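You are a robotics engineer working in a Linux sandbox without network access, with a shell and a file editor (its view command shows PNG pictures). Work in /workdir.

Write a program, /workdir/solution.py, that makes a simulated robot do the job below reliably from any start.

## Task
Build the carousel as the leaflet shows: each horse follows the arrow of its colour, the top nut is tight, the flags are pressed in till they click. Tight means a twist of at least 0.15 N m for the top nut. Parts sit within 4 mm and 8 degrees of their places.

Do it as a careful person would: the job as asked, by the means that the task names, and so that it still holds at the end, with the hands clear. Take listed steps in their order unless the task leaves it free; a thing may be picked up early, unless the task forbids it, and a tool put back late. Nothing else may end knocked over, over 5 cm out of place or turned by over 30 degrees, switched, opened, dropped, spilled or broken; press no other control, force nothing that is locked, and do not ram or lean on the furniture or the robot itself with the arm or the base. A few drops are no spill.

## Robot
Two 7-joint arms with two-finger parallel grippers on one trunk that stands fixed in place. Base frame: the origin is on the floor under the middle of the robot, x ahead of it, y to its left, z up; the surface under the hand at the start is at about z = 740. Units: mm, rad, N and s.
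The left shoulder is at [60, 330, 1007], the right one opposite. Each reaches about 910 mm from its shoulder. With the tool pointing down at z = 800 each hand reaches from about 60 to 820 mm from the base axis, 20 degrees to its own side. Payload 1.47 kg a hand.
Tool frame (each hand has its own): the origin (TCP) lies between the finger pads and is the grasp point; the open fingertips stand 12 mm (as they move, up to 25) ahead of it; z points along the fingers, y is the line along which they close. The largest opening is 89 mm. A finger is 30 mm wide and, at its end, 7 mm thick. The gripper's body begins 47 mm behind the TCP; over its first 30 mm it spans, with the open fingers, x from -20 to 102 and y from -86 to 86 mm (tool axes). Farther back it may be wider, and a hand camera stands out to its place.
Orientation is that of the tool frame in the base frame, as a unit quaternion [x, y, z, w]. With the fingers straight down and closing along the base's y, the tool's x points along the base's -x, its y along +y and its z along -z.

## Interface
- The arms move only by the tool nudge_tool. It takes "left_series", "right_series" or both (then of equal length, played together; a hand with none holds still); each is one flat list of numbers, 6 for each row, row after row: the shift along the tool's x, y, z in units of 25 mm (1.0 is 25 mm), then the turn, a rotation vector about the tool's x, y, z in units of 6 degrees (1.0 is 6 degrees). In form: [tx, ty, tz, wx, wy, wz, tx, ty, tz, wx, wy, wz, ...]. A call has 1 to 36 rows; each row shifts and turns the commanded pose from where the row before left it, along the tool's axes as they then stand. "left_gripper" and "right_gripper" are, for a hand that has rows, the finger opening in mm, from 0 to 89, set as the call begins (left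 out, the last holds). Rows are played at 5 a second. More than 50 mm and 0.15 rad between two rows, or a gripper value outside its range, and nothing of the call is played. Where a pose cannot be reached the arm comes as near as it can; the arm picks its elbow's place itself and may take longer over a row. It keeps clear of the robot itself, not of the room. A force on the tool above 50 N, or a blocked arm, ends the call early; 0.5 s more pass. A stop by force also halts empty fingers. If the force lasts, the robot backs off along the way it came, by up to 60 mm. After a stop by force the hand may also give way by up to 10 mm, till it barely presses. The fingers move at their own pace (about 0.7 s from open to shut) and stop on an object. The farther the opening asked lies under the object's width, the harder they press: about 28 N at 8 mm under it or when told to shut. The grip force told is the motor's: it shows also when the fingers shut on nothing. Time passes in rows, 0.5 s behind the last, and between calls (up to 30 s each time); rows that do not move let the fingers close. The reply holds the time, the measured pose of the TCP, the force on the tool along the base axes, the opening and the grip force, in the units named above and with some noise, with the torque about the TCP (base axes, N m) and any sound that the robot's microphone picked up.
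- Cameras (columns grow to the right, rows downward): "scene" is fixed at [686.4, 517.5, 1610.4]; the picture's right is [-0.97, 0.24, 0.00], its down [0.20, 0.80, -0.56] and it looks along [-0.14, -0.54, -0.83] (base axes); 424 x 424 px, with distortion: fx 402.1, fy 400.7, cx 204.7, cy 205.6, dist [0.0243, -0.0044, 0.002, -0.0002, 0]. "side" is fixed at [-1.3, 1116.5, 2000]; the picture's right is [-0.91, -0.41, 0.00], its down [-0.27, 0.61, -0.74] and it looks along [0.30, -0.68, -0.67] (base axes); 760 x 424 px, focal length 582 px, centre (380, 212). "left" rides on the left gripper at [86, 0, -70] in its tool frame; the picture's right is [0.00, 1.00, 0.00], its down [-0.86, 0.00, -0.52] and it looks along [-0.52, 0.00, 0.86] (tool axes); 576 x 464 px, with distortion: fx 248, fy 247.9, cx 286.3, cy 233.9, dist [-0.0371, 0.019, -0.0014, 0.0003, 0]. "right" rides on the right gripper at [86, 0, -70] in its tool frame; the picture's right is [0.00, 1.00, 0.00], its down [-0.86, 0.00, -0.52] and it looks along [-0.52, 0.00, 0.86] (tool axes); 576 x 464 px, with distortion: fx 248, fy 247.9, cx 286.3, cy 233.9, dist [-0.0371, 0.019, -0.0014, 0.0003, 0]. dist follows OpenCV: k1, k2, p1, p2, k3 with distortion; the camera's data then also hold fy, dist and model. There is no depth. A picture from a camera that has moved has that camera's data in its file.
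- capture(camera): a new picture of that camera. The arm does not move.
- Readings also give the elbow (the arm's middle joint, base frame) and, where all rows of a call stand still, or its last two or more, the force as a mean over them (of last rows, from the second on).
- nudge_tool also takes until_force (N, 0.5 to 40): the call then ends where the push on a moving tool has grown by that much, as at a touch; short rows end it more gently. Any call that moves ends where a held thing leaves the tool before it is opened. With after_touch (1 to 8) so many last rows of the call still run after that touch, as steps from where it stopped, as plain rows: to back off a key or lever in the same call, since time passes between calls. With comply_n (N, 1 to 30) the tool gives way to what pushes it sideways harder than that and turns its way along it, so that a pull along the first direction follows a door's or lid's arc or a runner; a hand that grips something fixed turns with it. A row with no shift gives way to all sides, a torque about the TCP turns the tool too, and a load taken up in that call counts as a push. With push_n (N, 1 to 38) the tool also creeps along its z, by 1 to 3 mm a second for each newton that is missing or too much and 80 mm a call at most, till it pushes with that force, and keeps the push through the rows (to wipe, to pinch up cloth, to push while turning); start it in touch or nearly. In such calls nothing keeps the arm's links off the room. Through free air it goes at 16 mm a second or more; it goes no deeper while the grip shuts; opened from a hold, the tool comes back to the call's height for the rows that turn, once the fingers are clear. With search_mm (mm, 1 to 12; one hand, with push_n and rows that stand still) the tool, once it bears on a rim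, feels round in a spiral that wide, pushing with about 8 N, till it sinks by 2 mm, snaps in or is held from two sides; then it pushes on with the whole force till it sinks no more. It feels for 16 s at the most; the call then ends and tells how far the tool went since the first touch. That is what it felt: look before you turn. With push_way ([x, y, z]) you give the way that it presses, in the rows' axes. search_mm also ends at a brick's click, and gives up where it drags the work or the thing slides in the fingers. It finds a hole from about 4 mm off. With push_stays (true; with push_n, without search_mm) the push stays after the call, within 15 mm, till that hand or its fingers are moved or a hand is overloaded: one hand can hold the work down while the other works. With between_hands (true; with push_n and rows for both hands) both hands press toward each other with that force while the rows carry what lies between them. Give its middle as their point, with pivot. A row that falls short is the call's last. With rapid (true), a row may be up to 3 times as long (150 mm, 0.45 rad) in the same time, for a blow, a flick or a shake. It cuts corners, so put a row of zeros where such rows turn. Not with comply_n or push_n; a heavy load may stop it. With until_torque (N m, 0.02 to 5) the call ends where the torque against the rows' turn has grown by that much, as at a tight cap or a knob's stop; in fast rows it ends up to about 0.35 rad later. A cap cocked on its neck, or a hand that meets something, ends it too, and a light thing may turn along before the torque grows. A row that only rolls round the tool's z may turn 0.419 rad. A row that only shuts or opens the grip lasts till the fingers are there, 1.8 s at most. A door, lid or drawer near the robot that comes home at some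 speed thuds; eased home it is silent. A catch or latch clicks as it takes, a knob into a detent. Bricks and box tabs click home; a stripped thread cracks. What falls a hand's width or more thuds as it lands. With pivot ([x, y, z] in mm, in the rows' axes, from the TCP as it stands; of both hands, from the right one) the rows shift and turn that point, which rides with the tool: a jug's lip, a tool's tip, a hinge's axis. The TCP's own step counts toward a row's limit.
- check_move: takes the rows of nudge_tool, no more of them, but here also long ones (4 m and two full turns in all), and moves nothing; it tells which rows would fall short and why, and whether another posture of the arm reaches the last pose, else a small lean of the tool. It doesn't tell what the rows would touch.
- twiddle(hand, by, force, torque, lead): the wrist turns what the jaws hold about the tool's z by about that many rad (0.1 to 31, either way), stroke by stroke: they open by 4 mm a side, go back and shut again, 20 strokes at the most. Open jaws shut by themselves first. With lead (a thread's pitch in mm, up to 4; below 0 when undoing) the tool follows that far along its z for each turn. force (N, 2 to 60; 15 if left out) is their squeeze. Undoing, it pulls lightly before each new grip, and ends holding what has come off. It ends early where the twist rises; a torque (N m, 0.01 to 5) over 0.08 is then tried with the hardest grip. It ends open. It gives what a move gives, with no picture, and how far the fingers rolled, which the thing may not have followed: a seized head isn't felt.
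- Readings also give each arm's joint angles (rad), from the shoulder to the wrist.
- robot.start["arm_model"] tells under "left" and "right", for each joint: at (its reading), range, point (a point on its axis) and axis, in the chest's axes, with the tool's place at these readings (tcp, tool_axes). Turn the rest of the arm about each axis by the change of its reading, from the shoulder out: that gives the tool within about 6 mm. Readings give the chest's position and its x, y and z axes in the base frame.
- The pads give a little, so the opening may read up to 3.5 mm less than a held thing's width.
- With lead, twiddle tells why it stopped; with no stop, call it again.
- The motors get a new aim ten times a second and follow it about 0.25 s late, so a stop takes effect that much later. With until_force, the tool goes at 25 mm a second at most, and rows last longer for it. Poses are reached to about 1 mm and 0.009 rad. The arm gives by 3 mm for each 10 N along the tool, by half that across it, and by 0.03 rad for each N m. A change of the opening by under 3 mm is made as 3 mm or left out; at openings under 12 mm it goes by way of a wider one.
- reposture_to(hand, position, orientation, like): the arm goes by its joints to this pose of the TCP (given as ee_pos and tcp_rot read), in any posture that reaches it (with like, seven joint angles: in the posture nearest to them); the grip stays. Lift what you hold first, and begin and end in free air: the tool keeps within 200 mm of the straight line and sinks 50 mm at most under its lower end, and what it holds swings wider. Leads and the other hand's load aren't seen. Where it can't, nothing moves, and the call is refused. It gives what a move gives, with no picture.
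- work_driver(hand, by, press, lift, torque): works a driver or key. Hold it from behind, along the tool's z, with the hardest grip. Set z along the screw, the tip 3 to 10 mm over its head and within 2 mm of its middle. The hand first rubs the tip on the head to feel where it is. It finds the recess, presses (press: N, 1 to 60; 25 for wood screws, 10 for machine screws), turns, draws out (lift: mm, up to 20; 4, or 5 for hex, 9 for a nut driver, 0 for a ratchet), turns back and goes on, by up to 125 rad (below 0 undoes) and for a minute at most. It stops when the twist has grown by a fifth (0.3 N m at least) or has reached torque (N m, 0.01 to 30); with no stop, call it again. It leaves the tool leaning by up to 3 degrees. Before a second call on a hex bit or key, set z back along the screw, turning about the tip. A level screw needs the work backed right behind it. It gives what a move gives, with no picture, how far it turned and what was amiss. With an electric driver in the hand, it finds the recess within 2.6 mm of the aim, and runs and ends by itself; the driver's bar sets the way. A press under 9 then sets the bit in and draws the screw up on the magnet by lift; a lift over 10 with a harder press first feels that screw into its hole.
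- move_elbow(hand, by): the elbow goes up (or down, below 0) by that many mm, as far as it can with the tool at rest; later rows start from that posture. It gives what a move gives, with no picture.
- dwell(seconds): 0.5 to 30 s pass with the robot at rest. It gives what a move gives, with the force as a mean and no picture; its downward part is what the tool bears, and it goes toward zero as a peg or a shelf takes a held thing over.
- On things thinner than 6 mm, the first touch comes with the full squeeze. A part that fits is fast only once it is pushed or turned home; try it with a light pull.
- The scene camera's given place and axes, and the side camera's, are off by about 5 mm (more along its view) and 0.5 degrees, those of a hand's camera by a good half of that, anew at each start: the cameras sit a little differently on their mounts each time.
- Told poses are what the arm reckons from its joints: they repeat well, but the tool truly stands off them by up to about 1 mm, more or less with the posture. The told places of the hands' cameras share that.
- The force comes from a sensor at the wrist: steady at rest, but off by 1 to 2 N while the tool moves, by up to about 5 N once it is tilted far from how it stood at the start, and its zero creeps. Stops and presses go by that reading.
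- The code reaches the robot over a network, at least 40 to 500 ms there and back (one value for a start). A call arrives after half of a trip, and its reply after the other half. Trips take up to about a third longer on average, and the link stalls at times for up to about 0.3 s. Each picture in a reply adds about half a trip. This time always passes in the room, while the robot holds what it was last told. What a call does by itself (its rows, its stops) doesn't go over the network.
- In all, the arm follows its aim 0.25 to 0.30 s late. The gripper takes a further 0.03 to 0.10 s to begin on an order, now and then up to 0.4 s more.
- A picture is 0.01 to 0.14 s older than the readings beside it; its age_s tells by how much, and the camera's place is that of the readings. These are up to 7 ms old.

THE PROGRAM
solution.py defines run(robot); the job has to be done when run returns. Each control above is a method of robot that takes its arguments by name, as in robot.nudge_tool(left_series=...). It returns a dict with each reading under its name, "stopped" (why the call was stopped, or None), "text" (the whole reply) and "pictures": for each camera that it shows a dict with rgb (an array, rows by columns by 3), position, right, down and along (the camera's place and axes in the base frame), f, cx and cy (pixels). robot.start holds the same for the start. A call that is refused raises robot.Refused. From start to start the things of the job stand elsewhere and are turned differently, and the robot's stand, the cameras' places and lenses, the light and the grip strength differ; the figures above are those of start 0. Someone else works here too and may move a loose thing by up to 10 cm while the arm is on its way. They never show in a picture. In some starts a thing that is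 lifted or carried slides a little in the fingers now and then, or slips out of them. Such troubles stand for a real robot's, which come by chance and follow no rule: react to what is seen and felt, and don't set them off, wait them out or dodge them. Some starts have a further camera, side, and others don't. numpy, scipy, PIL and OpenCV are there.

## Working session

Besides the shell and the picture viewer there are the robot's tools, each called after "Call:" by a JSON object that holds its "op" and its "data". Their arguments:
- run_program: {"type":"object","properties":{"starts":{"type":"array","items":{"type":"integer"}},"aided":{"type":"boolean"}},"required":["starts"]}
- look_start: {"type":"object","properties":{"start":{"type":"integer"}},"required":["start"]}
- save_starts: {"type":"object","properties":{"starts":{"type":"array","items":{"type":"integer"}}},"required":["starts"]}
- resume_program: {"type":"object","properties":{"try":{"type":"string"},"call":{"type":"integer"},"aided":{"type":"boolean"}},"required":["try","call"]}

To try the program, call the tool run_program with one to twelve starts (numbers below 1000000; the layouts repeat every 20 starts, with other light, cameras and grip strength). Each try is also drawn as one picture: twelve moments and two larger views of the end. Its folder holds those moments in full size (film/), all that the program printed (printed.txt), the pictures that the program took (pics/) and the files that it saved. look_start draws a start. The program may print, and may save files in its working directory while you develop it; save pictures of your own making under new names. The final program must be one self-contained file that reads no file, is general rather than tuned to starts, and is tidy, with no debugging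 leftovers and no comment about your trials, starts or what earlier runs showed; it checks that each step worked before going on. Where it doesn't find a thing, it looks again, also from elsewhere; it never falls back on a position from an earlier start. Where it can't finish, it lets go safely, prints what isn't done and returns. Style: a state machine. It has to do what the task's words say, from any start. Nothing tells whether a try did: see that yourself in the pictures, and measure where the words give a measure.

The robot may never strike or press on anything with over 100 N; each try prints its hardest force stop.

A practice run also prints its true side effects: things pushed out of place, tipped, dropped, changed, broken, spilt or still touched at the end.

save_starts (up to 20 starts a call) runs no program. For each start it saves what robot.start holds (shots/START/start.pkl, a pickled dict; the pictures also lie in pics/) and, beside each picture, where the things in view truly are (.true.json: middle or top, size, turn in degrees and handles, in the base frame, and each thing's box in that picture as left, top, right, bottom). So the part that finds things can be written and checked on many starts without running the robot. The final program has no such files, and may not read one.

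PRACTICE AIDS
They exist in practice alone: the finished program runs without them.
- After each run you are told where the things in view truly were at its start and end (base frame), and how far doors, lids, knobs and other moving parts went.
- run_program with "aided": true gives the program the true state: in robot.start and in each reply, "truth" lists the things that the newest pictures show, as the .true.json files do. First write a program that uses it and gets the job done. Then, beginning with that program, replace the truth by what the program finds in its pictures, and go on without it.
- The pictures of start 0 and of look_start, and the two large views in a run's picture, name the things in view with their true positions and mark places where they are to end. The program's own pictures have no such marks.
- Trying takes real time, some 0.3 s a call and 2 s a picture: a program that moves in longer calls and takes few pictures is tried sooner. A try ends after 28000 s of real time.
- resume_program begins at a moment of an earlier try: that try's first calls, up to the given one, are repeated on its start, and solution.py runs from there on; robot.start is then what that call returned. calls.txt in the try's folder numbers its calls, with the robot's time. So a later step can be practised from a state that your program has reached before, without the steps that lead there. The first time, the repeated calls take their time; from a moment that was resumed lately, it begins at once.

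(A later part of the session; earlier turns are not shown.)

View /tmp/slips.png

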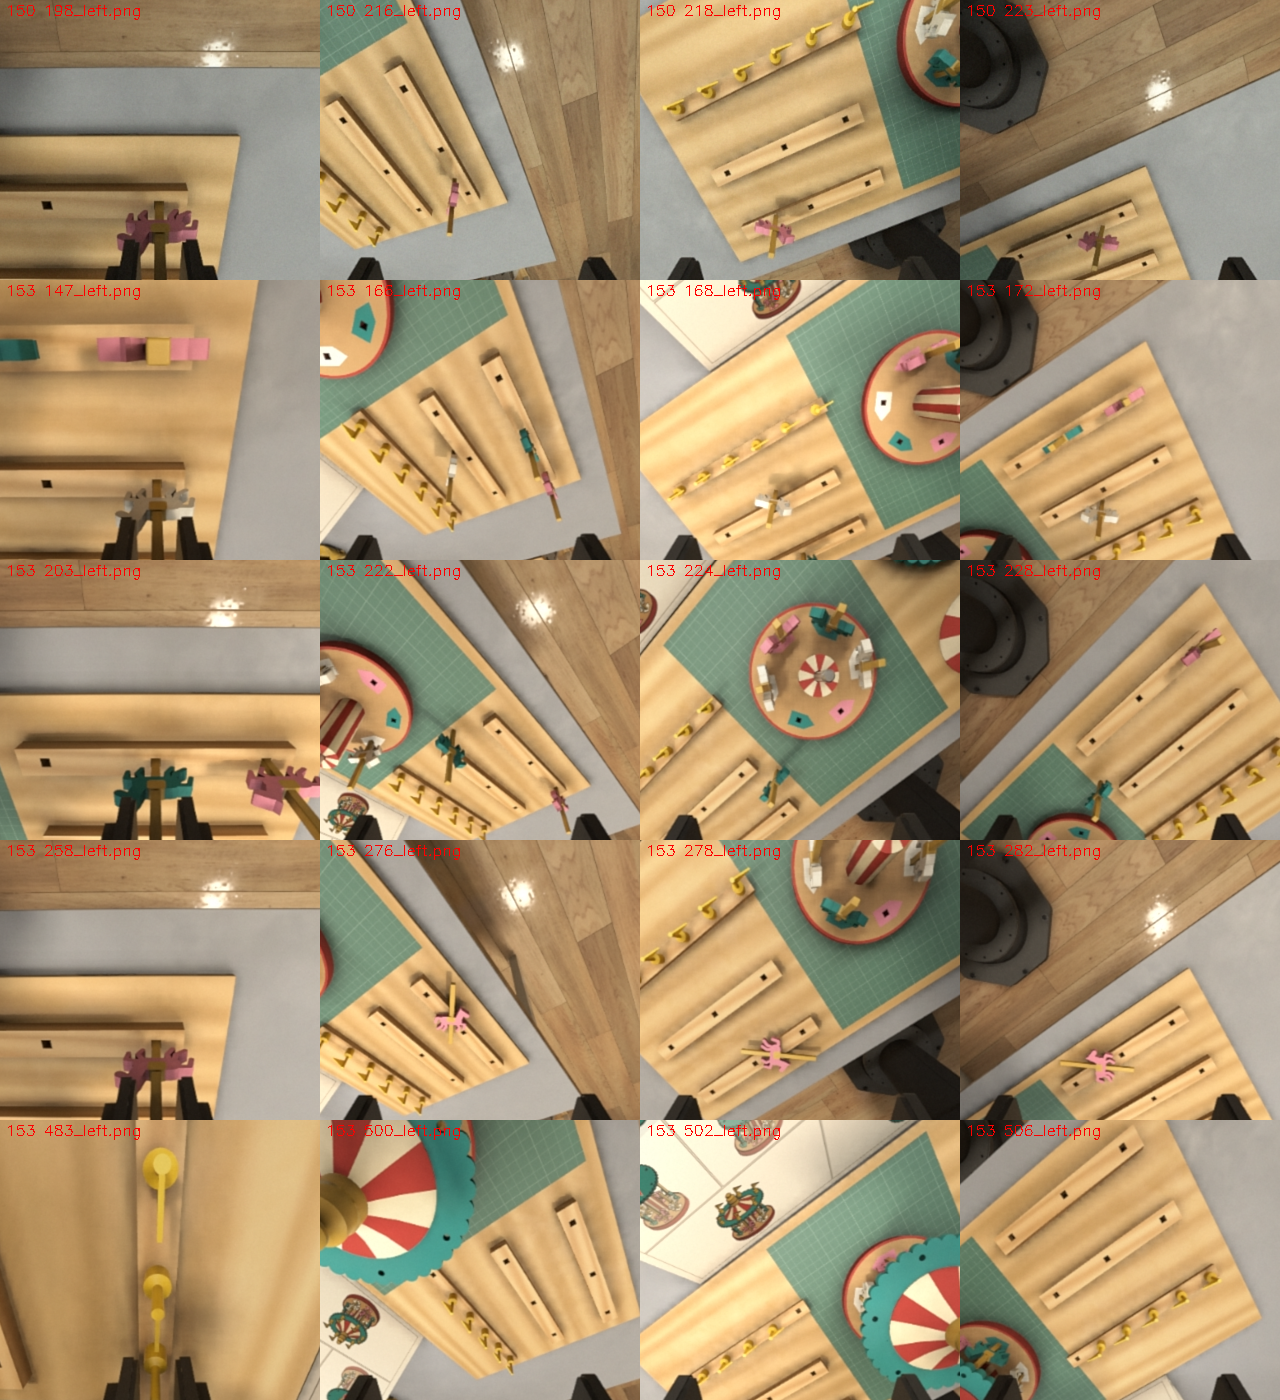

